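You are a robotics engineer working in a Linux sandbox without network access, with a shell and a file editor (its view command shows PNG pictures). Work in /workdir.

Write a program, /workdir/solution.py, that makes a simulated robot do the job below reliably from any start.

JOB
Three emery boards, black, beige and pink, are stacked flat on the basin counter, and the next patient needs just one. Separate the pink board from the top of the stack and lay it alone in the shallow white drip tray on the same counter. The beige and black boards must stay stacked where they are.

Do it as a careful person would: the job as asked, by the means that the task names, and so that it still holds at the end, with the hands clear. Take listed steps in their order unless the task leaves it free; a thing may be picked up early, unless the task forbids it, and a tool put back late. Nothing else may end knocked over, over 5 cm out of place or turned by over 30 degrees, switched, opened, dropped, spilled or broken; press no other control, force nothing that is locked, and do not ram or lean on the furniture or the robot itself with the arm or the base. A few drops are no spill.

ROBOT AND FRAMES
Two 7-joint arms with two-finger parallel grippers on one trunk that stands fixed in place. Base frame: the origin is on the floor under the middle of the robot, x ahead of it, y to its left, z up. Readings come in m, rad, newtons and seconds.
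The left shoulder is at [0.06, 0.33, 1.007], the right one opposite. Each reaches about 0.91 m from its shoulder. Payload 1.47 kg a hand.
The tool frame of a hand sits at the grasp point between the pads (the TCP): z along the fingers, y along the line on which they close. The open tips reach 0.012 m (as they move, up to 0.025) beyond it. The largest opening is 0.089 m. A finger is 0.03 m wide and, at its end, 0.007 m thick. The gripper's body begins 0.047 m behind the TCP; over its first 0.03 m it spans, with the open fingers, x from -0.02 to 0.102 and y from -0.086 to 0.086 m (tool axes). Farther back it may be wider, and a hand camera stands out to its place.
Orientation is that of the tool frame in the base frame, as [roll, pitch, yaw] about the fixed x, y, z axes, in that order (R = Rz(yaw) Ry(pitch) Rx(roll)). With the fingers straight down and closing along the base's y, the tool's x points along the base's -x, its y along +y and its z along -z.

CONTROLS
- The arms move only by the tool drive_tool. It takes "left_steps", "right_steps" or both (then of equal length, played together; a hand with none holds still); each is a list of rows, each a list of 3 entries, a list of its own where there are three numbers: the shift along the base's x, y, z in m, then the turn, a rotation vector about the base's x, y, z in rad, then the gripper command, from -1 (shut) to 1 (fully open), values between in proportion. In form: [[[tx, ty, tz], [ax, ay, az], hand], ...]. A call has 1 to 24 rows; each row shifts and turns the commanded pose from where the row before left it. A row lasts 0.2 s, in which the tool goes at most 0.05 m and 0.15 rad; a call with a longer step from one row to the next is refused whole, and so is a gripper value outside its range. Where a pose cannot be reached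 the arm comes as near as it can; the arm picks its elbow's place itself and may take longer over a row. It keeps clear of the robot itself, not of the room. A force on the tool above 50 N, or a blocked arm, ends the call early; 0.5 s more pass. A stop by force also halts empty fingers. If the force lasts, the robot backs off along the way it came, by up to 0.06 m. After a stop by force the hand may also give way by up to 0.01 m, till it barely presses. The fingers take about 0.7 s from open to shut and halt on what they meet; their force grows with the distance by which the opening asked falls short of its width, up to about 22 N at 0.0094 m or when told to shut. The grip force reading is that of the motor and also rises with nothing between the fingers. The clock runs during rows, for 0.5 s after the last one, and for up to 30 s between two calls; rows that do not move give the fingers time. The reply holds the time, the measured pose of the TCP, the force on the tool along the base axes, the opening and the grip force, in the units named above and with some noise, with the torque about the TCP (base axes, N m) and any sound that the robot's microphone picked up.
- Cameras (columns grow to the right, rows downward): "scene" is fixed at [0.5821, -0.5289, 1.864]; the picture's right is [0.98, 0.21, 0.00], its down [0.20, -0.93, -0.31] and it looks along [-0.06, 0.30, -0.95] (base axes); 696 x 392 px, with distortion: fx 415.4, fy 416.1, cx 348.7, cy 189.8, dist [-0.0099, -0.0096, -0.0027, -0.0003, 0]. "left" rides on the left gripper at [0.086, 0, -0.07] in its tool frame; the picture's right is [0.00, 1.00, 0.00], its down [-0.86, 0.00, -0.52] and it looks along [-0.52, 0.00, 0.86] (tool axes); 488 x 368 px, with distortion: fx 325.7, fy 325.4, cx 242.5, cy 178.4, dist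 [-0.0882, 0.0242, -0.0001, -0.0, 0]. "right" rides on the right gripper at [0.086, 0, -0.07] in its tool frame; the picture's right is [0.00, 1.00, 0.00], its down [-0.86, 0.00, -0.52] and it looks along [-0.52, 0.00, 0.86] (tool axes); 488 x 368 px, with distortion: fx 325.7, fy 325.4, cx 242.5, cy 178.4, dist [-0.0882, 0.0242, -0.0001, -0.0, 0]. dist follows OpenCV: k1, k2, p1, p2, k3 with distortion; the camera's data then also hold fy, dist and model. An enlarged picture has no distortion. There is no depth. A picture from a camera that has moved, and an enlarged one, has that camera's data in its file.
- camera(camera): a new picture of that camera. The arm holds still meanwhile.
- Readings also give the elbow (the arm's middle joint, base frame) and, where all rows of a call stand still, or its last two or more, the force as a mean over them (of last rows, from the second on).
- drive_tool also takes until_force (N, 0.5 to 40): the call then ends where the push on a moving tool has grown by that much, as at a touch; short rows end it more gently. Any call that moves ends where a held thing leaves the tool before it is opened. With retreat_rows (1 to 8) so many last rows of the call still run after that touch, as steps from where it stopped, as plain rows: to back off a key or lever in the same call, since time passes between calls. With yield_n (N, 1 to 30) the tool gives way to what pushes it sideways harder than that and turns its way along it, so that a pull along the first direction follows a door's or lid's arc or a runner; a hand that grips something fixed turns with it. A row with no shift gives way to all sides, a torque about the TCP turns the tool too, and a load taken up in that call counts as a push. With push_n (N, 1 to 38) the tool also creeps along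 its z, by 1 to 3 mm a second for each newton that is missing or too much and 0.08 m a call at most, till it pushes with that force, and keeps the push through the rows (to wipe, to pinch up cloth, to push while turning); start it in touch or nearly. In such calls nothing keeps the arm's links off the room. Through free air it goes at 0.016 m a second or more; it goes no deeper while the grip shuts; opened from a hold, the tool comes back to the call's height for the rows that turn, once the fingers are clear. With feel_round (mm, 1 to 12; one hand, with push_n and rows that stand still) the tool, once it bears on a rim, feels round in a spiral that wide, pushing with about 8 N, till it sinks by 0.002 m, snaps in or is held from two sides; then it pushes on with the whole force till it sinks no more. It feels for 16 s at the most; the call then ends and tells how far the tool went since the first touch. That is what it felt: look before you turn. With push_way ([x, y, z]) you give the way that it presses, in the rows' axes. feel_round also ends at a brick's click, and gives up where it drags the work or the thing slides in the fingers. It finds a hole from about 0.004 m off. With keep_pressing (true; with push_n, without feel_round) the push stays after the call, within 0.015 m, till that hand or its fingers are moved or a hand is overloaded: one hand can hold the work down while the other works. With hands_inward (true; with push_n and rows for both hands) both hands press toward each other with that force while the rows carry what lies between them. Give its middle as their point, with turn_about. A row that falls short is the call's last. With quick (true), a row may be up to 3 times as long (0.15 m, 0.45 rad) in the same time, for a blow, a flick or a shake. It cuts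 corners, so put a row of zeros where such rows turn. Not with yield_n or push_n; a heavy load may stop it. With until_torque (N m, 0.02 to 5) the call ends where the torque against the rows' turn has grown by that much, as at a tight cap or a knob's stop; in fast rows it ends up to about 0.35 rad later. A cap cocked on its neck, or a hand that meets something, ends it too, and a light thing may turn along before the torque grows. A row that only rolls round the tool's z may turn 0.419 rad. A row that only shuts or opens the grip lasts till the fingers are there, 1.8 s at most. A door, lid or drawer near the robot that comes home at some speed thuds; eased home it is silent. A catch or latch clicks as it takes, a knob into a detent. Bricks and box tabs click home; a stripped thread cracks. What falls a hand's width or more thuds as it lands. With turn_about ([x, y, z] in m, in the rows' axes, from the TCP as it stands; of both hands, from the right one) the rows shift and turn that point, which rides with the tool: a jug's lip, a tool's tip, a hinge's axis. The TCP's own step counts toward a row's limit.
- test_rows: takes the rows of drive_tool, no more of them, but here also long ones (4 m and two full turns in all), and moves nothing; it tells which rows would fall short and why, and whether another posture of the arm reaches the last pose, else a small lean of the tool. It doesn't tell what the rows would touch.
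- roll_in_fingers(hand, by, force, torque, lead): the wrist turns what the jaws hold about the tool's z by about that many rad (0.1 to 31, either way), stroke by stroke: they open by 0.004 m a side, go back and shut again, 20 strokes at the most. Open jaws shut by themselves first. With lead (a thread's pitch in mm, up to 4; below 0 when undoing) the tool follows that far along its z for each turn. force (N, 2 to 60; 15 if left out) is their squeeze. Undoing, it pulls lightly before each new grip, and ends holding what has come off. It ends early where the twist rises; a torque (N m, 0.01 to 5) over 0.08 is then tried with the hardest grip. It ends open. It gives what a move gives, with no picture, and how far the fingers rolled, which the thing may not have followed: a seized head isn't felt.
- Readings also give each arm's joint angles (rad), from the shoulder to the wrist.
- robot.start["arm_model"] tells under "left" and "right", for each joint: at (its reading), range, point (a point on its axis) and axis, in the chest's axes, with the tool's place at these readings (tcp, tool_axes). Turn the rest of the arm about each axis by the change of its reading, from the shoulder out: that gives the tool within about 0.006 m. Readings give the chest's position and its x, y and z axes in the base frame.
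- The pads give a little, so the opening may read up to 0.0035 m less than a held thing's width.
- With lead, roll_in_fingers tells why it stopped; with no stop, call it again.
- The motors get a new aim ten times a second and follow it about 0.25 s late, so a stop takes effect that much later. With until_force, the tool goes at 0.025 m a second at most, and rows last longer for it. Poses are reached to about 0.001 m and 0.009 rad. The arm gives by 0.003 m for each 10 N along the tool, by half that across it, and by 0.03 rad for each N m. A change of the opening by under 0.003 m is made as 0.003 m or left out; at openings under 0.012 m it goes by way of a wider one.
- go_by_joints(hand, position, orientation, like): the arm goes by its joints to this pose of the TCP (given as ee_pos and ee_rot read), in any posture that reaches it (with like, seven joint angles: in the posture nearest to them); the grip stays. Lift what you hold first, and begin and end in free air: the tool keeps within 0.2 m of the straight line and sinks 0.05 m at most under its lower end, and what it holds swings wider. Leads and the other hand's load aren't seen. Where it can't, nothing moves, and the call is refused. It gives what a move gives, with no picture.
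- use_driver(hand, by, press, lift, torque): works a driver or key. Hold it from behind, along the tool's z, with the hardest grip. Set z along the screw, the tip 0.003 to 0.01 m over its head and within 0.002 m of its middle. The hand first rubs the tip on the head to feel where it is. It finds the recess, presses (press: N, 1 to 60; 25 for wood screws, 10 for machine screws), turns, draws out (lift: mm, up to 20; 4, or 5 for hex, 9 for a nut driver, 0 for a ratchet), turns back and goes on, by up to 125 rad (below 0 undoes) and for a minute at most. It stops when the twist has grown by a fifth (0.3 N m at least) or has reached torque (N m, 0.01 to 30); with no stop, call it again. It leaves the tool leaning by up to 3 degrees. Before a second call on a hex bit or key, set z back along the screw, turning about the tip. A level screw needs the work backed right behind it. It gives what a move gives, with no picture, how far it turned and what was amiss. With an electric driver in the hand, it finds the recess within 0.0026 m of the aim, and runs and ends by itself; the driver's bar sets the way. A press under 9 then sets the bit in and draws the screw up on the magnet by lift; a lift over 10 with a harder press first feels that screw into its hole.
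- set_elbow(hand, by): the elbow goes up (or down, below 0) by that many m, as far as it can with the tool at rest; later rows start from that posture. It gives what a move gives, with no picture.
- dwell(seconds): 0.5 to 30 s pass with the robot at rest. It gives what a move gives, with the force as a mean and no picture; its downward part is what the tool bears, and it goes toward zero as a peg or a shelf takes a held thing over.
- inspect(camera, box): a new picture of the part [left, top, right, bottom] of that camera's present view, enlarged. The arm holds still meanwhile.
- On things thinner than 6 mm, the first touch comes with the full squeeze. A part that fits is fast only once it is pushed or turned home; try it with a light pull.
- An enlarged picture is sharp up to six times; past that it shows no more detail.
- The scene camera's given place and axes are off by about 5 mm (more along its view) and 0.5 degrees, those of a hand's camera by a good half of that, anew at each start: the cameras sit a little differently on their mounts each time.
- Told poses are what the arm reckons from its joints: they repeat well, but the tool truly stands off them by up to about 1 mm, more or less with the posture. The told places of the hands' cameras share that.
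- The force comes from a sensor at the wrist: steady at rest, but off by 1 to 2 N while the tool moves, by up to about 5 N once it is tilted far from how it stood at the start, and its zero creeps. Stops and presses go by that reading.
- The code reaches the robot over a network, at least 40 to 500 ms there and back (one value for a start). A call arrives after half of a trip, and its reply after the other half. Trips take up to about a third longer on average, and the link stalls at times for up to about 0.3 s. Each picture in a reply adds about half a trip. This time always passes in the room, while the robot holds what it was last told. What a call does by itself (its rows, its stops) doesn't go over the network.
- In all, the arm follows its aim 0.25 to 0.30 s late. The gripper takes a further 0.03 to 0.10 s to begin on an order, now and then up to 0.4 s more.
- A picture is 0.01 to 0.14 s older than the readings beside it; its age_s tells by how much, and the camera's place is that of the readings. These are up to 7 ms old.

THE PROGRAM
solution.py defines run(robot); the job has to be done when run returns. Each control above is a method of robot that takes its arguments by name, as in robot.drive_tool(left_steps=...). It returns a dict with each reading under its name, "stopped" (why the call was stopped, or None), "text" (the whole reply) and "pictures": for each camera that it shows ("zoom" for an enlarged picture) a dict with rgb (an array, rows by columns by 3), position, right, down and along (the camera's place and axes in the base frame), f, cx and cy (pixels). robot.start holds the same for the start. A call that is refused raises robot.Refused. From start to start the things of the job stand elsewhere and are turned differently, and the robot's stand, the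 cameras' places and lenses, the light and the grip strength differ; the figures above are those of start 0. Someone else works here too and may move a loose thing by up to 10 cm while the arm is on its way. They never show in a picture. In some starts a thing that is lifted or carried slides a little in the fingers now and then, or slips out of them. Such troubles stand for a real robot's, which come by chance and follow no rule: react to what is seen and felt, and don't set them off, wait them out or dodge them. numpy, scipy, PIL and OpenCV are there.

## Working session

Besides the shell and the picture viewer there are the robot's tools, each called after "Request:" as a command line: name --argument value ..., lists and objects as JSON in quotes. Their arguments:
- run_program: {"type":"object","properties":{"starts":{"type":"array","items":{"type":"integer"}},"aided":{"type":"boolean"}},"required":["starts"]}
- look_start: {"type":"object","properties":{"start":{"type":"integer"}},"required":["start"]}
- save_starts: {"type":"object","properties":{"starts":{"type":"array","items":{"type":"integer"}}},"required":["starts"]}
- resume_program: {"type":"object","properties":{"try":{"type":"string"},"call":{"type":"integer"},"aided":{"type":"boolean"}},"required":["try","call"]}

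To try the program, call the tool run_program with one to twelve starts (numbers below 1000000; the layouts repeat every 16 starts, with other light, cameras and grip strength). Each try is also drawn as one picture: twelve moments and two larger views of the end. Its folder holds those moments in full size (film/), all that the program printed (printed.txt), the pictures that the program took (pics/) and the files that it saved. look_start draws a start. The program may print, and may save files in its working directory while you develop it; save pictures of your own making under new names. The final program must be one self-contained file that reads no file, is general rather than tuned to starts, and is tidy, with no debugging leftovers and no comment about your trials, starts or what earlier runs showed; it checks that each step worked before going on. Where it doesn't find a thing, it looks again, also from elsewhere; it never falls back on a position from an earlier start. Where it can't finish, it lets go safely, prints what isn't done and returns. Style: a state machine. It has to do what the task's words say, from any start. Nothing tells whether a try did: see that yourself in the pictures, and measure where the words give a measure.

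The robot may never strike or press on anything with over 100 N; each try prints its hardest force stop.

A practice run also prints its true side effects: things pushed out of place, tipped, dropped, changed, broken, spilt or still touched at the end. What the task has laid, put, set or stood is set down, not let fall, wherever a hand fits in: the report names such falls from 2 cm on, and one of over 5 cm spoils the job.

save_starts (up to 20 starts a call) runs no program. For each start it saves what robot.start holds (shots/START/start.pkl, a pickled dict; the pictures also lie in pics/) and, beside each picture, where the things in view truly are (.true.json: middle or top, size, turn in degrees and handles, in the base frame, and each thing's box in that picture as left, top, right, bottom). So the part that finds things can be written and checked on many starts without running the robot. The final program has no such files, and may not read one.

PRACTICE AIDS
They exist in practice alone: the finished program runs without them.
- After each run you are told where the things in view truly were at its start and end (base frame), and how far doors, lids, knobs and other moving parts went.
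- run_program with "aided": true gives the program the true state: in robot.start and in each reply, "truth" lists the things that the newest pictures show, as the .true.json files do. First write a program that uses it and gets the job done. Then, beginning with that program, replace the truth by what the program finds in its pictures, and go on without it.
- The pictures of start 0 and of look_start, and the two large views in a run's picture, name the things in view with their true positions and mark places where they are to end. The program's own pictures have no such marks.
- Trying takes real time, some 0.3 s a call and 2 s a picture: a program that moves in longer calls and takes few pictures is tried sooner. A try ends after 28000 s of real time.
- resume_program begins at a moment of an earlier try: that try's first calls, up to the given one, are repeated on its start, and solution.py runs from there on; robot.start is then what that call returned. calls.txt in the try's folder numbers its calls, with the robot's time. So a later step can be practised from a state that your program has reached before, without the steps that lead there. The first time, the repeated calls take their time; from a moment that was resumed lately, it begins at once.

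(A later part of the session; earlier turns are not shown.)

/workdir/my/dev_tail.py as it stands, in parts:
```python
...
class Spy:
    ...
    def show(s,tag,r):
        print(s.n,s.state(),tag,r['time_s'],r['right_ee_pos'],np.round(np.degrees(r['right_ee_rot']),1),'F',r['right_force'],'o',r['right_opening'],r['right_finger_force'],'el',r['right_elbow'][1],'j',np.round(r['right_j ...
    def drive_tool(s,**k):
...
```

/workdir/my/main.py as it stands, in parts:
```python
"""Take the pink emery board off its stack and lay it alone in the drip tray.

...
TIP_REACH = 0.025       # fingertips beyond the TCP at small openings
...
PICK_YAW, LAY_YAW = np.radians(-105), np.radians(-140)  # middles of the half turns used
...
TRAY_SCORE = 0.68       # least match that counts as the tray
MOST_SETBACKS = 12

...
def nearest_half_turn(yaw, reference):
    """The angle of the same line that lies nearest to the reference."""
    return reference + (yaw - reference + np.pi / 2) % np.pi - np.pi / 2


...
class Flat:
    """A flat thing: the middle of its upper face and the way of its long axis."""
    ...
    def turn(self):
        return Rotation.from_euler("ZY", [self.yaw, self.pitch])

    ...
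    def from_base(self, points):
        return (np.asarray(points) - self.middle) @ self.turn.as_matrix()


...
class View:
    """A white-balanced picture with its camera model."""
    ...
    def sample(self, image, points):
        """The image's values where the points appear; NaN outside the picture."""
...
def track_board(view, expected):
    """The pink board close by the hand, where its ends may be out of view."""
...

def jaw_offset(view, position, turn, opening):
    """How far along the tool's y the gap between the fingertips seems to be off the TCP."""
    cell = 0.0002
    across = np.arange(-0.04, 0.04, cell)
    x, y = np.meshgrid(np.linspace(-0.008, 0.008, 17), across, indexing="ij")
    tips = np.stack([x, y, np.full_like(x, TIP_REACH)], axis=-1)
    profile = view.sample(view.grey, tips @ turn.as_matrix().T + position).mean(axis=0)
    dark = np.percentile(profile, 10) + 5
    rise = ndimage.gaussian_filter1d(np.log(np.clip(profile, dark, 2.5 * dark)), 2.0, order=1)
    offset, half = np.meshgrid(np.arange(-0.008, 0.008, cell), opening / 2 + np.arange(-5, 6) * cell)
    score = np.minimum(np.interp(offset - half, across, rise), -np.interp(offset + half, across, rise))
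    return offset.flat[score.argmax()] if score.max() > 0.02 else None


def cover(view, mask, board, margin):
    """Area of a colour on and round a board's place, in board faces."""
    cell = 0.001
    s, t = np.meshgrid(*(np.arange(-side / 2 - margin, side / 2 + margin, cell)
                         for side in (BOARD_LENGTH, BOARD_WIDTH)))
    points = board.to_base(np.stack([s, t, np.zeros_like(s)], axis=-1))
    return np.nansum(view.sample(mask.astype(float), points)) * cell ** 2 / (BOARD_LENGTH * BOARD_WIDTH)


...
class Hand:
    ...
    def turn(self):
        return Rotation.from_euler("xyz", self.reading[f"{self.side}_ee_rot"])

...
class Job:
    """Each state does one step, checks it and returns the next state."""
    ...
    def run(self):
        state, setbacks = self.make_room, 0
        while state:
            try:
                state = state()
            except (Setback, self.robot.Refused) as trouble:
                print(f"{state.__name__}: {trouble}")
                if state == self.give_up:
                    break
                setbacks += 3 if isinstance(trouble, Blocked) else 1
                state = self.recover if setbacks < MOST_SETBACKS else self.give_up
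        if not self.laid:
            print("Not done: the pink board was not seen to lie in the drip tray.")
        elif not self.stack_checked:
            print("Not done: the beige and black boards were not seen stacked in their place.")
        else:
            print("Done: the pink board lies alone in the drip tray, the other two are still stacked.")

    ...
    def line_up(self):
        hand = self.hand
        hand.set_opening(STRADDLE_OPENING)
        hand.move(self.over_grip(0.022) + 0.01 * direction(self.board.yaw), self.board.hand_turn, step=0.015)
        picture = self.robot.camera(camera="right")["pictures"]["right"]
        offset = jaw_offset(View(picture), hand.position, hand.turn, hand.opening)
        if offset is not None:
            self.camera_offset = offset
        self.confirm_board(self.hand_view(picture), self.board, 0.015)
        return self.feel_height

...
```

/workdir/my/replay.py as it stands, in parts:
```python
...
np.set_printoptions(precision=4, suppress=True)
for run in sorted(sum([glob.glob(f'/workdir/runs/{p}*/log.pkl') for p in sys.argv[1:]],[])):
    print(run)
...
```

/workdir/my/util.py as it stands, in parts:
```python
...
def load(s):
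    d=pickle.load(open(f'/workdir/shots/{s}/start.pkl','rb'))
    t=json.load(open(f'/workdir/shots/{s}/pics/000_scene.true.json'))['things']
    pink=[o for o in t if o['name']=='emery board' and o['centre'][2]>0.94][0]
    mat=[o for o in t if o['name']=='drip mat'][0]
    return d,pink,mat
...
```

```bash
cd /workdir && cat > my/show.sh <<'EOF'
#!/bin/bash
grep -v '^ *$' /workdir/runs/$1/printed.txt | sed -E "s/\('emer', /(/g; s/np.float64//; s/ +/ /g; s/stopped in row ([0-9]+) \(right hand\)/ROW\1/; s/the force on the tool changed.*/touch/; s/ el [-0-9.]+ j [-0-9.]+//" | cut -c1-${2:-150}
EOF
chmod +x my/show.sh; my/show.sh 010_start8 | grep -v -E 'cover|find_tray|line_up|approach [0-9]|jaw_'
```

```text
1 survey PIC scene [([0.56, -0.16, 0.941], -90.0, 0), ('drip', [0.646, -0.441, 0.934], -16.0, 0), ([0.56, -0.145, 0.937], -90.0, 0), ([0.56, -0.13, 0.
 find_board F([ 0.5629 -0.1724 0.9193] y-90.2 p0.8)
2 approach JOINTS 2.6 [0.5628, -0.221, 1.0795] [179.8 0. -90. ] F [-0.3, 0.0, 0.2] o 0.0887 0.0 el -0.1929 j [-1.79 -0.54 1.62 1.53 0.54 1.58 1.41] 
3 approach PIC right [([0.56, -0.16, 0.941], -90.0, 0), ([0.56, -0.145, 0.937], -90.0, 0), ([0.56, -0.13, 0.932], -90.0, 0), ('drip', [0.646, -0.441, 
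 find_board F([ 0.5586 -0.1643 0.946 ] y-90.2 p-1.5)
5 approach PIC right [([0.56, -0.16, 0.941], -90.0, 0), ([0.56, -0.145, 0.937], -90.0, 0), ([0.56, -0.13, 0.932], -90.0, 0), ('drip', [0.646, -0.441, 
 find_board F([ 0.5582 -0.1619 0.9422] y-90.2 p-0.2)
 track_board F([ 0.5658 -0.1616 0.9412] y-90.2 p0.6)
9 feel_height 12.8 [0.558, -0.1717, 0.9893] [-179.8 -0.4 -90.2] F [0.0, -0.2, 0.1] o 0.0115 0.0 
10 feel_height 14.1 [0.5656, -0.161, 0.9823] [180. 0. -90.2] F [0.2, -0.3, -0.1] o 0.0115 0.1 
11 feel_height 17.4 [0.5665, -0.1614, 0.9693] [180. 0. -90.2] F [-0.2, -0.3, 1.2] o 0.0115 0.2 ROW13: touch
12 feel_height 18.8 [0.5657, -0.161, 0.9746] [180. 0. -90.2] F [-0.1, 0.0, -0.3] o 0.0115 0.1 
13 feel_height 20.3 [0.5657, -0.161, 0.9757] [180. 0. -90.2] F [-0.2, 0.1, 0.0] o 0.0325 0.0 
14 feel_height PIC right [([0.559, -0.16, 0.941], -90.0, 0), ([0.56, -0.145, 0.937], -90.0, 0), ([0.56, -0.13, 0.932], -90.0, 0), ('drip', [0.646, -0.
 track_board F([ 0.565 -0.1615 0.9421] y-90.2 p-0.1)
15 pinch 21.5 [0.565, -0.1614, 0.9735] [180. 0. -90.2] F [0.0, 0.2, -0.1] o 0.0325 0.1 
16 pinch 23.4 [0.5653, -0.162, 0.9649] [179.9 0. -90.2] F [0.1, -0.1, -0.1] o 0.0325 0.1 
17 pinch 24.3 [0.5649, -0.1611, 0.9663] [180. 0. -90.2] F [0.1, -0.1, -0.1] o 0.0325 0.0 
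18 pinch 25.2 [0.5652, -0.1619, 0.9653] [180. 0. -90.2] F [0.2, 0.1, -0.2] o 0.0325 0.1 
19 pinch 27.0 [0.5652, -0.1619, 0.9653] [180. 0. -90.2] F [0.1, 0.2, -0.1] o 0.0201 18.4 
20 lift 28.5 [0.5648, -0.1615, 0.9734] [180. 0. -90.2] F [0.0, -0.3, -0.2] o 0.0201 12.4 
21 lift PIC right [([0.565, -0.16, 0.949], -90.0, 0), ([0.561, -0.145, 0.937], -90.0, 0), ([0.56, -0.13, 0.932], -90.0, 0), ('drip', [0.646, -0.441, 0
 track_board F([ 0.5702 -0.1609 0.9503] y-90.4 p0.2)
22 draw_off PIC scene [([0.565, -0.16, 0.949], -90.0, 0), ([0.561, -0.145, 0.937], -90.0, 0), ([0.56, -0.13, 0.932], -90.0, 0), ('drip', [0.646, -0.44
23 draw_off 33.1 [0.5677, -0.3302, 0.9732] [-179.7 0.3 -90.5] F [0.3, -0.2, -0.2] o 0.0133 0.0 ROW15: the held thing left the tool; the commanded pose
draw_off: the board has slipped out of the fingers
29 survey PIC scene [([0.571, -0.31, 0.94], -91.0, 1), ([0.561, -0.145, 0.937], -90.0, 0), ([0.56, -0.13, 0.932], -90.0, 0)]
 find_board F([ 0.5683 -0.3111 0.9392] y-91.4 p2.3)
 room_in_tray -0.11236120677238666
31 approach JOINTS 48.0 [0.567, -0.3594, 1.0993] [179.9 -0.1 -91.2] F [0.2, 0.1, 0.0] o 0.0887 0.1 el -0.232 j [-2.05 -0.48 1.63 1.5 0.48 1.6 1.2 ] 
32 approach PIC right [([0.571, -0.31, 0.94], -91.0, 1), ('drip', [0.646, -0.441, 0.934], -16.0, 0), ([0.561, -0.145, 0.937], -90.0, 0), ([0.56, -0.13
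 find_board F([ 0.5772 -0.3123 0.9429] y-91.2 p0.0)
34 approach PIC right [([0.571, -0.31, 0.94], -91.0, 1), ('drip', [0.646, -0.441, 0.934], -16.0, 0), ([0.561, -0.145, 0.937], -90.0, 0), ([0.56, -0.13
 find_board F([ 0.5769 -0.313 0.9447] y-91.1 p-0.6)
 track_board F([ 0.5715 -0.3114 0.9421] y-91.2 p0.4)
38 feel_height 57.7 [0.5766, -0.3229, 0.9912] [-179.9 -0.5 -91.3] F [0.1, 0.1, -0.2] o 0.0121 0.1 
39 feel_height 59.2 [0.5715, -0.3111, 0.9839] [179.9 -0.1 -91.3] F [-0.2, 0.2, 0.1] o 0.0121 0.0 
40 feel_height 63.1 [0.572, -0.3107, 0.9687] [179.9 -0.1 -91.3] F [0.1, 0.3, 1.0] o 0.0121 0.3 ROW16: touch
41 feel_height 64.4 [0.5719, -0.3111, 0.9743] [179.9 -0.1 -91.3] F [-0.1, 0.1, -0.1] o 0.0121 0.0 
42 feel_height 65.9 [0.5719, -0.311, 0.9743] [179.9 -0.1 -91.3] F [0.0, 0.0, -0.3] o 0.0319 0.2 
43 feel_height PIC right [([0.572, -0.31, 0.94], -91.0, 1), ('drip', [0.646, -0.441, 0.934], -16.0, 0), ([0.561, -0.145, 0.937], -89.0, 0), ([0.56, -0
 track_board F([ 0.572 -0.3114 0.9418] y-91.5 p0.4)
44 pinch 67.2 [0.5717, -0.3111, 0.9733] [179.9 -0.1 -91.3] F [0.0, 0.1, -0.1] o 0.0319 0.0 
45 pinch 69.1 [0.5718, -0.3108, 0.9642] [-179.7 0.2 -91.7] F [0.0, 0.5, 0.3] o 0.0319 0.0 
46 pinch 70.0 [0.5722, -0.3118, 0.9653] [179.9 0. -91.2] F [0.1, 0.2, -0.2] o 0.0319 0.1 
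47 pinch 71.5 [0.5722, -0.3119, 0.9653] [179.9 0. -91.3] F [0.2, 0.3, 0.0] o 0.0201 17.0 
48 lift 73.2 [0.5718, -0.3116, 0.9736] [179.9 -0.1 -91.3] F [-0.1, 0.0, -0.4] o 0.0201 16.6 
49 lift PIC right [([0.572, -0.309, 0.949], -91.0, 1), ('drip', [0.646, -0.441, 0.934], -16.0, 0), ([0.561, -0.144, 0.937], -89.0, 0), ([0.56, -0.13, 
 track_board F([ 0.5722 -0.3108 0.9499] y-91.5 p0.4)
50 draw_off PIC scene [([0.572, -0.309, 0.948], -91.0, 1), ('drip', [0.646, -0.441, 0.934], -16.0, 0), ([0.561, -0.144, 0.937], -89.0, 0), ([0.56, -0.
51 draw_off 75.5 [0.5696, -0.3464, 0.9734] [-179.7 0.2 -91.8] F [0.2, -0.4, 0.0] o 0.0133 0.0 ROW4: the held thing left the tool; the commanded pose i
draw_off: the board has slipped out of the fingers
57 survey PIC scene [([0.575, -0.325, 0.94], -94.0, 5), ([0.561, -0.144, 0.937], -89.0, 0), ([0.56, -0.13, 0.932], -90.0, 0)]
 find_board F([ 0.5806 -0.3309 0.9395] y-94.5 p-0.9)
 room_in_tray -0.09813485265933311
59 approach JOINTS 91.0 [0.5773, -0.3791, 1.0992] [179.9 0. -94.4] F [-0.2, 0.2, 0.1] o 0.0887 0.1 el -0.238 j [-2.17 -0.51 1.69 1.44 0.5 1.62 1.21] 
60 approach PIC right [([0.575, -0.325, 0.94], -94.0, 5), ('drip', [0.646, -0.441, 0.934], -16.0, 0), ([0.561, -0.144, 0.937], -89.0, 0), ([0.56, -0.1
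 find_board F([ 0.5763 -0.3257 0.9347] y-94.3 p-3.8)
62 approach PIC right [([0.575, -0.325, 0.94], -94.0, 5), ('drip', [0.646, -0.441, 0.934], -16.0, 0), ([0.561, -0.144, 0.937], -89.0, 0), ([0.56, -0.1
 find_board F([ 0.5755 -0.3363 0.9459] y-94.4 p-4.0)
 track_board F([ 0.5752 -0.3272 0.9407] y-94.3 p-5.0)
66 feel_height 100.2 [0.5745, -0.3429, 0.9926] [179.9 -4. -94.6] F [0.0, -0.2, -0.4] o 0.0115 0.1 
67 feel_height 101.9 [0.5763, -0.3239, 0.9818] [-180. -5.2 -94.1] F [-0.1, 0.4, -0.4] o 0.0115 0.2 
68 feel_height 105.4 [0.5765, -0.3239, 0.9684] [180. -5.1 -94.1] F [-0.1, 0.1, 0.6] o 0.0115 0.2 ROW14: touch
69 feel_height 106.7 [0.5757, -0.3237, 0.974] [180. -5.1 -94.1] F [-0.1, 0.2, -0.6] o 0.0115 0.1 
70 feel_height 108.2 [0.5757, -0.3238, 0.974] [180. -5.1 -94.1] F [-0.4, 0.2, -0.6] o 0.0316 0.1 
71 feel_height PIC right [([0.576, -0.325, 0.94], -94.0, 5), ('drip', [0.646, -0.441, 0.934], -16.0, 0), ([0.561, -0.144, 0.937], -89.0, 0), ([0.56, -
 track_board F([ 0.5757 -0.3265 0.9403] y-94.4 p-5.1)
72 pinch 109.4 [0.5757, -0.3239, 0.9728] [180. -5.1 -94.1] F [-0.4, 0.2, -0.2] o 0.0316 0.0 
73 pinch 111.3 [0.5762, -0.3249, 0.9642] [-180. -5.1 -94.6] F [0.1, -0.1, -0.3] o 0.0316 0.0 
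74 pinch 113.5 [0.5759, -0.325, 0.9645] [-179.7 -4.9 -94.6] F [-0.1, 0.0, -0.1] o 0.0201 16.8 
75 lift 115.3 [0.5761, -0.3265, 0.9725] [179.8 0.1 -94.6] F [-0.1, 0.2, -0.5] o 0.0201 16.4 
76 lift PIC right [([0.576, -0.325, 0.948], -95.0, 2), ('drip', [0.646, -0.441, 0.934], -16.0, 0), ([0.561, -0.144, 0.937], -89.0, 0), ([0.56, -0.13, 
 track_board F([ 0.576 -0.3258 0.9489] y-94.8 p-0.1)
77 draw_off PIC scene [([0.576, -0.325, 0.948], -95.0, 2), ('drip', [0.646, -0.441, 0.934], -16.0, 0), ([0.561, -0.144, 0.937], -89.0, 0), ([0.56, -0.
78 draw_off 118.4 [0.5692, -0.4065, 0.9738] [179.8 0.1 -94.5] F [0.2, 0.0, -0.3] o 0.0149 0.0 ROW7: the held thing left the tool; the commanded pose i
draw_off: the board has slipped out of the fingers
84 survey PIC scene [([0.576, -0.368, 0.939], -93.0, 2), ([0.561, -0.144, 0.937], -89.0, 0), ([0.56, -0.13, 0.932], -90.0, 0)]
 find_board F([ 0.5756 -0.38 0.9392] y-93.5 p4.1)
 room_in_tray -0.057412428521527656
86 approach JOINTS 134.1 [0.5725, -0.4282, 1.0988] [179.7 0.1 -93.8] F [0.0, -0.1, -0.2] o 0.0883 0.0 el -0.258 j [-2.3 -0.48 1.75 1.43 0.47 1.62 1.13
87 approach PIC right [([0.576, -0.368, 0.939], -93.0, 2), ('drip', [0.646, -0.441, 0.934], -16.0, 0), ([0.561, -0.144, 0.937], -89.0, 0), ([0.56, -0.
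 find_board F([ 0.5769 -0.3683 0.9359] y-93.2 p2.8)
89 approach PIC right [([0.576, -0.368, 0.939], -93.0, 2), ('drip', [0.646, -0.441, 0.934], -16.0, 0), ([0.561, -0.144, 0.937], -89.0, 0), ([0.56, -0.
 find_board F([ 0.5765 -0.37 0.9415] y-93.3 p1.1)
 track_board F([ 0.5768 -0.3691 0.9402] y-93.2 p1.6)
93 feel_height 143.8 [0.5755, -0.3804, 0.9885] [179.9 1.1 -93. ] F [-0.3, 0.0, -0.3] o 0.0124 0.0 
94 feel_height 145.1 [0.5768, -0.3709, 0.981] [-179.9 1.7 -93.6] F [-0.1, 0.1, -0.1] o 0.0124 0.0 
95 feel_height 148.6 [0.5774, -0.3707, 0.9674] [-179.9 1.7 -93.6] F [-0.1, -0.1, 0.6] o 0.0124 0.0 ROW14: touch
96 feel_height 149.9 [0.5774, -0.3708, 0.9728] [-179.9 1.7 -93.5] F [-0.3, 0.4, -0.4] o 0.0124 0.0 
97 feel_height 151.4 [0.5773, -0.3708, 0.9728] [-179.9 1.7 -93.5] F [0.0, 0.0, -0.2] o 0.0325 0.1 
98 feel_height PIC right [([0.576, -0.368, 0.939], -93.0, 2), ('drip', [0.646, -0.441, 0.934], -16.0, 0), ([0.561, -0.144, 0.937], -89.0, 0), ([0.56, 
 track_board F([ 0.5763 -0.3689 0.9399] y-93.2 p1.8)
99 pinch 152.6 [0.5764, -0.3691, 0.9718] [-179.9 1.7 -93.1] F [0.0, -0.1, -0.3] o 0.0325 0.1 
100 pinch 154.5 [0.5758, -0.3698, 0.9639] [-179.9 1.7 -93.1] F [-0.3, -0.3, -0.4] o 0.0325 0.1 
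101 pinch 156.2 [0.5758, -0.3698, 0.964] [-179.9 1.7 -93.1] F [-0.2, -0.1, -0.1] o 0.0201 18.8 
102 lift 157.9 [0.5764, -0.3684, 0.9727] [179.9 0.1 -93.1] F [-0.3, 0.2, -0.1] o 0.0201 18.8 
103 lift PIC right [([0.576, -0.367, 0.948], -93.0, 0), ('drip', [0.646, -0.441, 0.934], -16.0, 0), ([0.561, -0.144, 0.937], -89.0, 0), ([0.56, -0.13,
 track_board F([ 0.5766 -0.3689 0.949 ] y-93.2 p0.0)
104 draw_off PIC scene [([0.576, -0.367, 0.948], -93.0, 0), ('drip', [0.646, -0.441, 0.934], -16.0, 0), ([0.561, -0.144, 0.937], -89.0, 0), ([0.56, -0
105 draw_off 160.6 [0.5751, -0.3998, 0.9734] [-179.9 -0.2 -93.5] F [0.3, 0.3, -0.6] o 0.0201 16.5 
106 draw_off PIC right [([0.575, -0.399, 0.949], -93.0, 0), ('drip', [0.646, -0.441, 0.934], -16.0, 0), ([0.561, -0.144, 0.937], -89.0, 0), ([0.56, -0
 track_board F([ 0.5752 -0.4001 0.9494] y-93.5 p-0.1)
107 carry 165.8 [0.6445, -0.4441, 0.9737] [179.9 0.2 173. ] F [0.0, 0.2, -0.1] o 0.0201 16.9 
108 carry PIC right [([0.645, -0.444, 0.948], 173.0, 0), ('drip', [0.646, -0.441, 0.934], -16.0, 0), ([0.561, -0.144, 0.937], -89.0, 0), ([0.56, -0.13
 track_board F([ 0.6445 -0.4442 0.9486] y-187.1 p0.6)
109 carry PIC scene [([0.645, -0.444, 0.948], 173.0, 0), ('drip', [0.646, -0.441, 0.934], -16.0, 0), ([0.561, -0.144, 0.937], -89.0, 0), ([0.56, -0.13
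110 carry PIC right [([0.645, -0.444, 0.948], 173.0, 0), ('drip', [0.646, -0.441, 0.934], -16.0, 0), ([0.561, -0.144, 0.937], -89.0, 0), ([0.56, -0.13
111 lay 169.9 [0.6449, -0.444, 0.9648] [-180. 0.2 173.2] F [-0.4, 0.3, 0.7] o 0.0152 0.1 ROW10: the held thing left the tool; the commanded pose is no
112 lay 171.4 [0.6449, -0.4442, 0.9648] [-180. 0.2 173.2] F [-0.3, 0.1, -0.2] o 0.0325 0.2 
113 lay 173.0 [0.6444, -0.4446, 0.98] [-180. 0.2 173.2] F [-0.1, 0.3, -0.6] o 0.0325 0.0 
114 lay 174.9 [0.6455, -0.4433, 1.081] [-180. 0.2 173.2] F [0.1, 0.6, 0.1] o 0.0325 0.0 
115 lay JOINTS 177.9 [0.2997, -0.2803, 1.19] [ 179.9 0. -119.9] F [-0.4, 0.2, -0.2] o 0.0325 0.2 el -0.171 j [-0.86 -0.85 0.46 1.93 0.38 1.98 1.71] 
116 survey PIC scene [([0.645, -0.452, 0.936], 173.0, 0), ([0.561, -0.144, 0.937], -89.0, 0), ([0.56, -0.13, 0.932], -90.0, 0)]
 find_board F([ 0.6449 -0.4546 0.9373] y-187.1 p-0.2)
 room_in_tray 0.03017058618047001
Done: the pink board lies alone in the drip tray, the other two are still stacked.
.
```

```bash
cd /workdir && grep -v '^ *$' runs/010_start9/printed.txt | cut -c1-170 | grep -B8 -A12 -E '^[a-z_]+:' ; grep pinch runs/010_start4/printed.txt | cut -c1-170
```

```text
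      find_tray (F([ 0.6522 -0.389   0.9388] y174.0 p0.0), np.float64(1.0585209840578682))
21 draw_off  39.7 [0.575, -0.3489, 0.9723] [179.8   0.  -89.8] F [0.0, 0.4, 0.1] o 0.02 16.2 el -0.195 j 1.089 
22 draw_off PIC right [('emer', [0.575, -0.345, 0.947], -90.0, 0), ('drip', [0.653, -0.383, 0.934], -6.0, 0), ('emer', [0.56, -0.095, 0.937], -90.0, 0), ('emer', [0.56, -
      track_board F([ 0.5803 -0.3492  0.9438] y-89.6 p-0.3)
23 draw_off PIC scene [('emer', [0.575, -0.345, 0.947], -90.0, 0), ('drip', [0.653, -0.383, 0.934], -6.0, 0), ('emer', [0.56, -0.095, 0.937], -90.0, 0), ('emer', [0.56, -
      cover 0.765359795693379
      cover 0.001087370297505922
24 carry  43.5 [0.5978, -0.3615, 0.972] [ 179.9   -0.2 -118.5] F [0.0, 0.1, 0.1] o 0.0133 0.0 el -0.1849 j 1.522 stopped in row 7 (right hand): the held thing left the to
carry: the board has slipped out of the fingers
25 recover  45.1 [0.5978, -0.3613, 0.972] [ 179.9   -0.2 -118.5] F [0.0, 0.1, 0.2] o 0.0133 0.0 el -0.1849 j 1.52 
26 recover  47.1 [0.5978, -0.3613, 0.972] [ 179.9   -0.2 -118.5] F [-0.1, 0.1, 0.2] o 0.0325 0.0 el -0.1849 j 1.52 
27 recover  48.9 [0.5974, -0.3616, 0.987] [ 180.    -0.2 -118.5] F [0.0, 0.2, -0.2] o 0.0325 0.0 el -0.188 j 1.531 
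28 recover  51.0 [0.5977, -0.3616, 1.0816] [ 180.    -0.1 -118.5] F [-0.1, 0.0, 0.1] o 0.0325 0.0 el -0.2139 j 1.592 
29 recover JOINTS 53.8 [0.3001, -0.28, 1.1896] [-180.    -0.2 -120.1] F [0.1, 0.0, -0.2] o 0.0325 0.0 el -0.1761 j [-0.83 -0.84  0.46  1.94  0.36  1.97  1.73] 
30 survey PIC scene [('emer', [0.596, -0.355, 0.939], -107.0, 2), ('emer', [0.56, -0.095, 0.937], -90.0, 0), ('emer', [0.56, -0.08, 0.932], -90.0, 0), ('drip', [0.653, -0
      find_board F([ 0.5947 -0.3612  0.9385] y-107.4 p3.7)
      find_tray (F([ 0.6507 -0.3892  0.9388] y174.0 p0.0), np.float64(0.9644470793732153))
      room_in_tray -0.029113769064973302
31 approach  59.0 [0.3002, -0.2798, 1.1899] [-180.    -0.2 -120.1] F [0.2, 0.0, -0.1] o 0.0889 0.0 el -0.1758 j 1.731 
32 approach JOINTS 61.9 [0.5806, -0.4078, 1.0984] [ 179.9   -0.1 -107.3] F [-0.1, -0.1, -0.2] o 0.0889 0.0 el -0.244 j [-2.26 -0.54  1.7   1.41  0.53  1.64  1.37] 
33 approach PIC right [('emer', [0.596, -0.355, 0.939], -107.0, 2), ('drip', [0.653, -0.383, 0.934], -6.0, 0), ('emer', [0.56, -0.095, 0.937], -90.0, 0), ('emer', [0.56, 
16 pinch  25.9 [0.6107, -0.1591, 0.9727] [179.9   0.1 -89.8] F [-0.1, 0.1, 0.1] o 0.0318 0.0 el -0.151 j 1.426 
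17 pinch  27.9 [0.6108, -0.1599, 0.9652] [-179.8   -0.3  -90. ] F [-0.2, 0.0, 0.2] o 0.0318 0.0 el -0.1482 j 1.421 
18 pinch  29.1 [0.6113, -0.159, 0.9638] [179.8   0.1 -89.9] F [-0.1, 0.0, 0.1] o 0.0318 0.1 el -0.149 j 1.421 
19 pinch  30.1 [0.6106, -0.1599, 0.9654] [-179.7    0.4  -90.5] F [-0.2, 0.0, 0.3] o 0.0318 0.0 el -0.1488 j 1.424 
20 pinch  31.2 [0.6107, -0.158, 0.9646] [179.9  -0.2 -89.8] F [-0.1, 0.3, -0.2] o 0.0318 0.0 el -0.1482 j 1.421 
21 pinch  33.0 [0.6107, -0.1582, 0.9645] [179.9  -0.3 -89.8] F [0.2, 0.1, 0.0] o 0.02 18.3 el -0.1482 j 1.421 
```

```bash
cd /workdir/my && grep -H jaw_offset ../runs/0{09,10}*/printed.txt; cat > jo.py <<'EOF'
import sys,glob,pickle
from main import *
import matplotlib; matplotlib.use('Agg')
import matplotlib.pyplot as plt
items=[]
for run in ['010_start8','010_start9']:
    L=[x for x in pickle.load(open(f'/workdir/runs/{run}/log.pkl','rb')) if x[0]=='line_up']
    items+=L[:2]
f,ax=plt.subplots(3,4,figsize=(16,10))
for i,(st,cam,r,last) in enumerate(items):
    v=View(r['pictures'][cam]);turn=Rotation.from_euler('xyz',last['right_ee_rot']);pos=np.array(last['right_ee_pos'])
    across=np.arange(-.04,.04,.0002);x,y=np.meshgrid(np.linspace(0.02,-0.02,201),across,indexing='ij')
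    im=v.sample(v.grey,np.stack([x,y,x*0+TIP_REACH],-1)@turn.as_matrix().T+pos)
    ax[0,i].imshow(r['pictures'][cam]['rgb']);ax[1,i].imshow(np.log(im+5),cmap='gray',extent=(-40,40,-20,20));ax[2,i].semilogy(across*1e3,im[60:141].mean(0));ax[2,i].grid()
plt.tight_layout();plt.savefig('jo.png',dpi=80)
EOF
python3 jo.py
```

```text
../runs/009_start13/printed.txt:      jaw_offset -0.0016000000000000111
../runs/009_start2/printed.txt:      jaw_offset -0.00020000000000001354
../runs/009_start6/printed.txt:      jaw_offset 0.0017999999999999822
../runs/009_start7/printed.txt:      jaw_offset -0.0016000000000000111
../runs/010_start1/printed.txt:      jaw_offset -1.3877787807814457e-17
../runs/010_start10/printed.txt:      jaw_offset -0.0016000000000000111
../runs/010_start11/printed.txt:      jaw_offset None
../runs/010_start12/printed.txt:      jaw_offset 0.002999999999999982
../runs/010_start14/printed.txt:      jaw_offset 0.0015999999999999834
../runs/010_start15/printed.txt:      jaw_offset 0.0015999999999999834
../runs/010_start4/printed.txt:      jaw_offset 0.0013999999999999846
../runs/010_start5/printed.txt:      jaw_offset -0.0020000000000000104
../runs/010_start8/printed.txt:      jaw_offset 0.007799999999999974
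../runs/010_start8/printed.txt:      jaw_offset 0.0027999999999999813
../runs/010_start8/printed.txt:      jaw_offset 0.002399999999999982
../runs/010_start8/printed.txt:      jaw_offset 0.0027999999999999813
../runs/010_start9/printed.txt:      jaw_offset 0.007799999999999974
../runs/010_start9/printed.txt:      jaw_offset 0.0021999999999999832Traceback (most recent call last):
  File "/workdir/my/jo.py", line 3, in <module>
    import matplotlib; matplotlib.use('Agg')
    ^^^^^^^^^^^^^^^^^
ModuleNotFoundError: No module named 'matplotlib'
```

```bash
cd /workdir/my && cat > jo.py <<'EOF'
import sys,glob,pickle
from main import *
items=[]
for run,n in [('010_start8',2),('010_start9',1),('010_start11',1)]:
    L=[x for x in pickle.load(open(f'/workdir/runs/{run}/log.pkl','rb')) if x[0]=='line_up']
    items+=L[:n]
cols=[]
for i,(st,cam,r,last) in enumerate(items):
    v=View(r['pictures'][cam]);turn=Rotation.from_euler('xyz',last['right_ee_rot']);pos=np.array(last['right_ee_pos'])
    across=np.arange(-.04,.04,.0002);x,y=np.meshgrid(np.linspace(0.02,-0.02,201),across,indexing='ij')
    im=v.sample(v.grey,np.stack([x,y,x*0+TIP_REACH],-1)@turn.as_matrix().T+pos)
    a=cv2.resize(r['pictures'][cam]['rgb'][...,::-1],(400,302))
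    b=cv2.cvtColor(np.clip(np.sqrt(np.nan_to_num(im)/255)*300,0,255).astype(np.uint8),cv2.COLOR_GRAY2BGR)
    c=np.full((260,400,3),255,np.uint8);p=im[60:141].mean(0)
    cv2.polylines(c,[np.stack([np.arange(400),255-np.nan_to_num(p)],-1).astype(np.int32)],False,(0,0,0))
    for k in (120,200,280): cv2.line(c,(k,0),(k,260),(0,0,255))
    cols.append(np.vstack([a,b,c]))
cv2.imwrite('jo.png',np.hstack(cols))
EOF
python3 jo.py
```

```text
(no output)
```

View /workdir/my/jo.png

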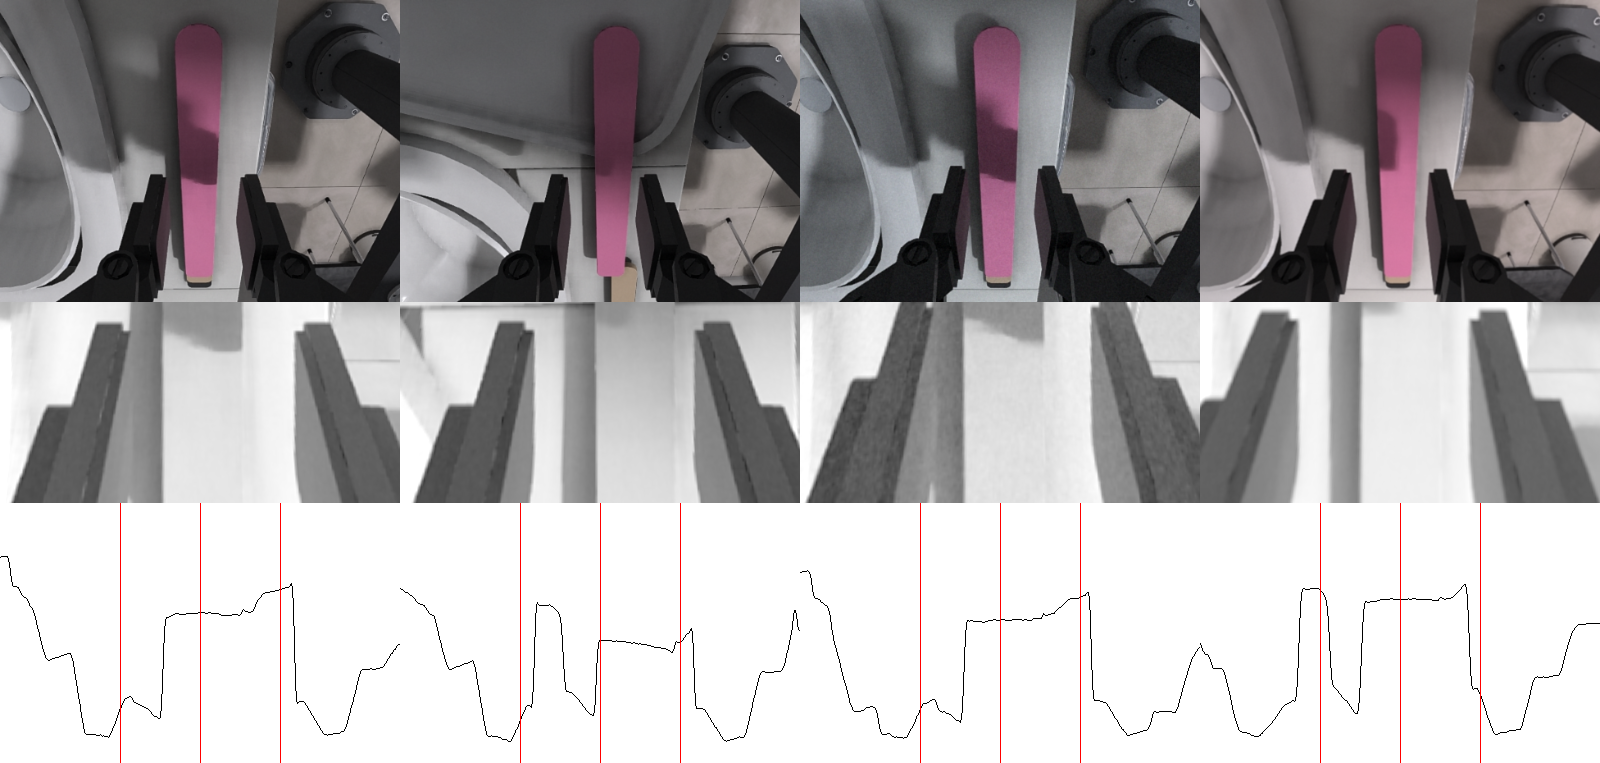

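```bash
cd /workdir/my && python3 - <<'EOF'
s=open('main.py').read()
a=s.index('def jaw_offset');b=s.index('def cover')
s=s[:a]+'''def jaw_offset(view, position, turn):
    """How far along the tool's y the mirror line of the two black fingertips seems to be off the TCP."""
    cell = 0.0002
    x, y = np.meshgrid(np.linspace(0, 0.02, 41), np.arange(-200, 201) * cell, indexing="ij")
    tips = np.stack([x, y, np.full_like(x, TIP_REACH)], axis=-1)
    plan = view.sample(cv2.GaussianBlur(view.grey, (0, 0), 0.8), tips @ turn.as_matrix().T + position)
    dark = np.percentile(plan, 5) + 5
    slope = ndimage.gaussian_filter1d(np.clip(plan / dark, 1.2, 2.2), 2.0, order=1)
    offsets = np.arange(-400, 401) * cell / 2
    match = -sum(np.convolve(row, row) for row in slope) * (np.abs(offsets) < 0.008)
    return offsets[match.argmax()] if match.max() > 0.4 * np.sum(slope ** 2) else None


'''+s[b:]
s=s.replace("hand.position, hand.turn, hand.opening)","hand.position, hand.turn)")
open('main.py','w').write(s)
EOF
cat > jo2.py <<'EOF'
import sys,glob,pickle,inspect,main
from main import *
exec(inspect.getsource(jaw_offset).replace("return offsets[match.argmax()] if match.max() > 0.4 * np.sum(slope ** 2) else None","return offsets[match.argmax()], match.max()/np.sum(slope**2)"))
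for run in sorted(sum([glob.glob(f'/workdir/runs/{p}*/log.pkl') for p in sys.argv[1:]],[])):
    out=[]
    for st,cam,r,last in [x for x in pickle.load(open(run,'rb')) if x[0] in('line_up','feel_height')][:6]:
        v=View(r['pictures'][cam]);turn=Rotation.from_euler('xyz',last['right_ee_rot']);pos=np.array(last['right_ee_pos'])
        o,q=jaw_offset(v,pos,turn)
        t=[o for o in r['truth'] if o['name']=='emery board'][0];e=Flat(np.array(t['centre'])+[0,0,.0022],nearest_half_turn(np.radians(t['yaw']),PICK_YAW))
        b=track_board(View(r['pictures'][cam],turn.apply([0,-o,0])),e)
        out.append('%4.1f q%.2f e%4.1f'%(o*1e3,q,e.from_base(b.middle)[1]*1e3))
    print(run.split('/')[-2],' | '.join(out))
EOF
python3 jo2.py 008 009 010
```

```text
008_start13 -1.9 q0.57 e 0.2 | -2.0 q0.60 e 0.1 | -1.9 q0.61 e 0.3 | -2.1 q0.62 e 0.3 | -1.9 q0.58 e 0.4 | -2.3 q0.60 e 0.3
008_start15  2.5 q0.52 e 0.1
008_start2 
008_start6  2.9 q0.55 e 0.1 |  2.7 q0.62 e-0.1 |  3.1 q0.64 e 0.5 |  2.9 q0.63 e 0.0
009_start13 -1.9 q0.62 e 0.2 | -2.0 q0.46 e 0.3
009_start2  1.0 q0.61 e 0.3 |  0.6 q0.55 e 0.1
009_start6  2.7 q0.60 e-0.3 |  2.9 q0.57 e-0.5
009_start7 -3.3 q0.58 e 0.2 | -3.0 q0.58 e 0.3
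010_start1 -0.2 q0.73 e 0.3 |  0.1 q0.65 e 0.4
010_start10 -2.1 q0.59 e-0.0 | -2.3 q0.48 e 0.0
010_start11 -3.8 q0.50 e-0.2 | -3.9 q0.40 e-0.5
010_start12  3.1 q0.70 e 0.8 |  3.0 q0.61 e 0.8
010_start14  2.6 q0.64 e 0.4 |  2.6 q0.51 e 0.4
010_start15  2.5 q0.56 e 0.1 |  2.5 q0.46 e-0.4
010_start4  1.3 q0.73 e 0.5 |  0.8 q0.59 e 0.3
010_start5 -2.1 q0.58 e 0.5 | -2.1 q0.39 e 0.0
010_start8  2.9 q0.65 e 0.9 |  2.8 q0.60 e 1.0 |  3.0 q0.69 e 0.7 |  3.2 q0.66 e 0.4 |  2.6 q0.60 e 0.5 |  2.7 q0.58 e 0.1
010_start9  2.8 q0.71 e 0.9 |  2.3 q0.64 e 0.8 |  2.4 q0.89 e 0.3 |  2.4 q0.78 e 0.0
```

```bash
cd /workdir/my && sed -i 's/match.max() > 0.4 \*/match.max() > 0.2 */; s/^MOST_SETBACKS = 12/MOST_SETBACKS = 16/; s/setbacks += 3 if/setbacks += 4 if/' main.py && cat > inj1.py <<'EOF'
_init=Job.__init__
def init(self,robot):
    _init(self,robot)
    x=[o for o in robot.start['truth'] if o['name']=='emery board'][0]['centre']
    if x[1]<-0.13: self.pinch_depth=0.0063
    else:
        global find_board,find_tray
        fb,ft=find_board,find_tray;n=[0]
        def find_board(view,z=None):
            if view.place[2]>1.6: return None
            r=fb(view,z);n[0]+=1
            return r if n[0]>5 else None
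        def find_tray(views,a,s):
            views=[v for v in views if v.place[2]<1.6]
            return ft(views,a,s) if views else (None,0)
Job.__init__=init
EOF
cat main.py dev_tail.py inj1.py > ../solution.py
```

```text
(no output)
```

Request:
run_program --starts '[16,18,17,22]' --aided true

```text
start 16: the program ran to its end; ended at 133 s after 67 calls; force stops 0; side effects: emery board was to be left alone; picture: runs/011_start16/film.png
truly, at the start (base frame, m): emery board middle [0.56, -0.16, 0.941], turned -90.0 degrees; drip mat top [0.626, -0.445, 0.934], turned 8.0 degrees; drip tray middle [0.626, -0.445, 0.934], turned 8.0 degrees; emery board middle [0.56, -0.13, 0.932], turned -90.0 degrees; emery board middle [0.56, -0.145, 0.937], turned -90.0 degrees
truly, at the end (base frame, m): emery board middle [0.626, -0.447, 0.936], turned -172.0 degrees; drip mat top [0.626, -0.445, 0.934], turned 8.0 degrees; emery board middle [0.562, -0.144, 0.937], turned -91.0 degrees; emery board middle [0.56, -0.13, 0.932], turned -90.0 degrees; pot autoclave start button middle [0.615, 0.367, 0.97], slid to -0.0 (shut 0.0, open 0.003); drip tray middle [0.626, -0.445, 0.934], turned 8.0 degrees
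truly, parts that move: pot autoclave start button slides from 0 (shut) to 3 (open) mm: -0 at the start, -0 to -0 on the way, -0 at the end; cold tap turns from 0 (shut) to 120 (open) degrees: 0 at the start, 0 to 0 on the way, 0 at the end; hot tap turns from 0 (shut) to 120 (open) degrees: 0 at the start, 0 to 0 on the way, 0 at the end; air pump power switch turns from -10 (shut) to 10 (open) degrees: -10 at the start, -10 to -10 on the way, -10 at the end
9378] y-171.5 p0.7)
      find_tray (F([ 0.6255 -0.4477  0.9379] y8.0 p0.0), np.float64(1.0942333634967114))
      room_in_tray 0.032212938353588114
      cover 0.9402770249874336
      cover 2.714330189132575e-07
Done: the pink board lies alone in the drip tray, the other two are still stacked.
.

start 18: the program ran to its end; ended at 68 s after 34 calls; force stops 0; side effects: none; picture: runs/011_start18/film.png
truly, at the start (base frame, m): emery board middle [0.61, -0.16, 0.941], turned -90.0 degrees; drip mat top [0.723, -0.429, 0.934], turned -1.0 degrees; emery board middle [0.61, -0.13, 0.932], turned -90.0 degrees; emery board middle [0.61, -0.145, 0.937], turned -90.0 degrees; air pump power switch middle [0.753, 0.159, 0.992], turned to -10.0 degrees (shut -10.0, open 10.0)
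truly, at the end (base frame, m): emery board middle [0.72, -0.434, 0.936], turned 178.0 degrees; drip mat top [0.723, -0.429, 0.934], turned -1.0 degrees; emery board middle [0.611, -0.145, 0.937], turned -91.0 degrees; emery board middle [0.61, -0.13, 0.932], turned -90.0 degrees; air pump power switch middle [0.753, 0.159, 0.992], turned to -10.0 degrees (shut -10.0, open 10.0)
truly, parts that move: air pump power switch turns from -10 (shut) to 10 (open) degrees: -10 at the start, -10 to -10 on the way, -10 at the end; cold tap turns from 0 (shut) to 120 (open) degrees: 0 at the start, 0 to 0 on the way, 0 at the end; towel dispenser cover turns from 0 (shut) to 92 (open) degrees: -0 at the start, -0 to -0 on the way, -0 at the end
.935 ] y-182.4 p-0.3)
      find_tray (F([ 0.716  -0.4326  0.9367] y178.0 p0.0), np.float64(0.9104517416559206))
      room_in_tray 0.03214794521981737
      cover 0.92347961723207
      cover 0.006202310246924433
Done: the pink board lies alone in the drip tray, the other two are still stacked.
.

start 17: the program ran to its end; ended at 134 s after 89 calls; force stops 0; side effects: none; picture: runs/011_start17/film.png
truly, at the start (base frame, m): emery board middle [0.66, -0.11, 0.941], turned -90.0 degrees; drip mat top [0.752, -0.387, 0.934], turned -1.0 degrees; emery board middle [0.66, -0.08, 0.932], turned -90.0 degrees; emery board middle [0.66, -0.095, 0.937], turned -90.0 degrees
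truly, at the end (base frame, m): emery board middle [0.747, -0.388, 0.936], turned 178.0 degrees; drip mat top [0.752, -0.387, 0.934], turned -1.0 degrees; emery board middle [0.66, -0.095, 0.937], turned -90.0 degrees; emery board middle [0.66, -0.08, 0.932], turned -90.0 degrees; drip tray middle [0.752, -0.387, 0.934], turned -1.0 degrees
truly, parts that move: cold tap turns from 0 (shut) to 120 (open) degrees: 0 at the start, 0 to 0 on the way, 0 at the end; hot tap turns from 0 (shut) to 120 (open) degrees: 0 at the start, 0 to 0 on the way, 0 at the end; air pump power switch turns from -10 (shut) to 10 (open) degrees: -10 at the start, -10 to -10 on the way, -10 at the end; towel dispenser cover turns from 0 (shut) to 92 (open) degrees: -0 at the start, -0 to -0 on the way, -0 at the end
', [0.752, -0.387, 0.934], -1.0, 0)]
      find_tray (F([ 0.7327 -0.3866  0.9384] y178.0 p0.0), np.float64(0.7579002461867228))
      room_in_tray 0.02387950767867143
      cover 0.7239590741128077
      cover 0.0
Done: the pink board lies alone in the drip tray, the other two are still stacked.
.

start 22: the program ran to its end; ended at 126 s after 87 calls; force stops 0; side effects: none; picture: runs/011_start22/film.png
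truly, at the start (base frame, m): emery board middle [0.56, -0.11, 0.941], turned -90.0 degrees; drip mat top [0.654, -0.372, 0.934], turned -11.0 degrees; emery board middle [0.56, -0.08, 0.932], turned -90.0 degrees; emery board middle [0.56, -0.095, 0.937], turned -90.0 degrees; air pump power switch middle [0.703, 0.209, 0.992], turned to -10.0 degrees (shut -10.0, open 10.0); drip tray middle [0.654, -0.372, 0.934], turned -11.0 degrees; air pump middle [0.7, 0.25, 0.966], turned -98.0 degrees
truly, at the end (base frame, m): emery board middle [0.65, -0.371, 0.936], turned 173.0 degrees; drip mat top [0.654, -0.372, 0.934], turned -11.0 degrees; drip tray middle [0.654, -0.372, 0.934], turned -11.0 degrees; emery board middle [0.56, -0.095, 0.937], turned -90.0 degrees; emery board middle [0.56, -0.08, 0.932], turned -90.0 degrees; pot autoclave start button middle [0.615, 0.417, 0.97], slid to -0.0 (shut 0.0, open 0.003); air pump power switch middle [0.703, 0.209, 0.992], turned to -10.0 degrees (shut -10.0, open 10.0); pot autoclave latch middle [0.757, 0.348, 1.272], turned to 0.0 degrees (shut 0.0, open 90.0); cotton jar lid middle [0.86, -0.312, 1.06], turned -90.0 degrees; air pump middle [0.7, 0.25, 0.966], turned -98.0 degrees
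truly, parts that move: air pump power switch turns from -10 (shut) to 10 (open) degrees: -10 at the start, -10 to -10 on the way, -10 at the end; pot autoclave start button slides from 0 (shut) to 3 (open) mm: -0 at the start, -0 to -0 on the way, -0 at the end; pot autoclave latch turns from 0 (shut) to 90 (open) degrees: 0 at the start, 0 to 0 on the way, 0 at the end; towel dispenser cover turns from 0 (shut) to 92 (open) degrees: -0 at the start, -0 to -0 on the way, -0 at the end; cold tap turns from 0 (shut) to 120 (open) degrees: 0 at the start, 0 to 0 on the way, 0 at the end; hot tap turns from 0 (shut) to 120 (open) degrees: 0 at the start, 0 to 0 on the way, 0 at the end
0.932], -90.0, 0)]
      find_tray (F([ 0.6516 -0.3713  0.9379] y168.0 p0.0), np.float64(0.6939689612960016))
      room_in_tray 0.029127835084880174
      cover 0.8202709780410782
      cover 0.021801098397227475
Done: the pink board lies alone in the drip tray, the other two are still stacked.
.
```

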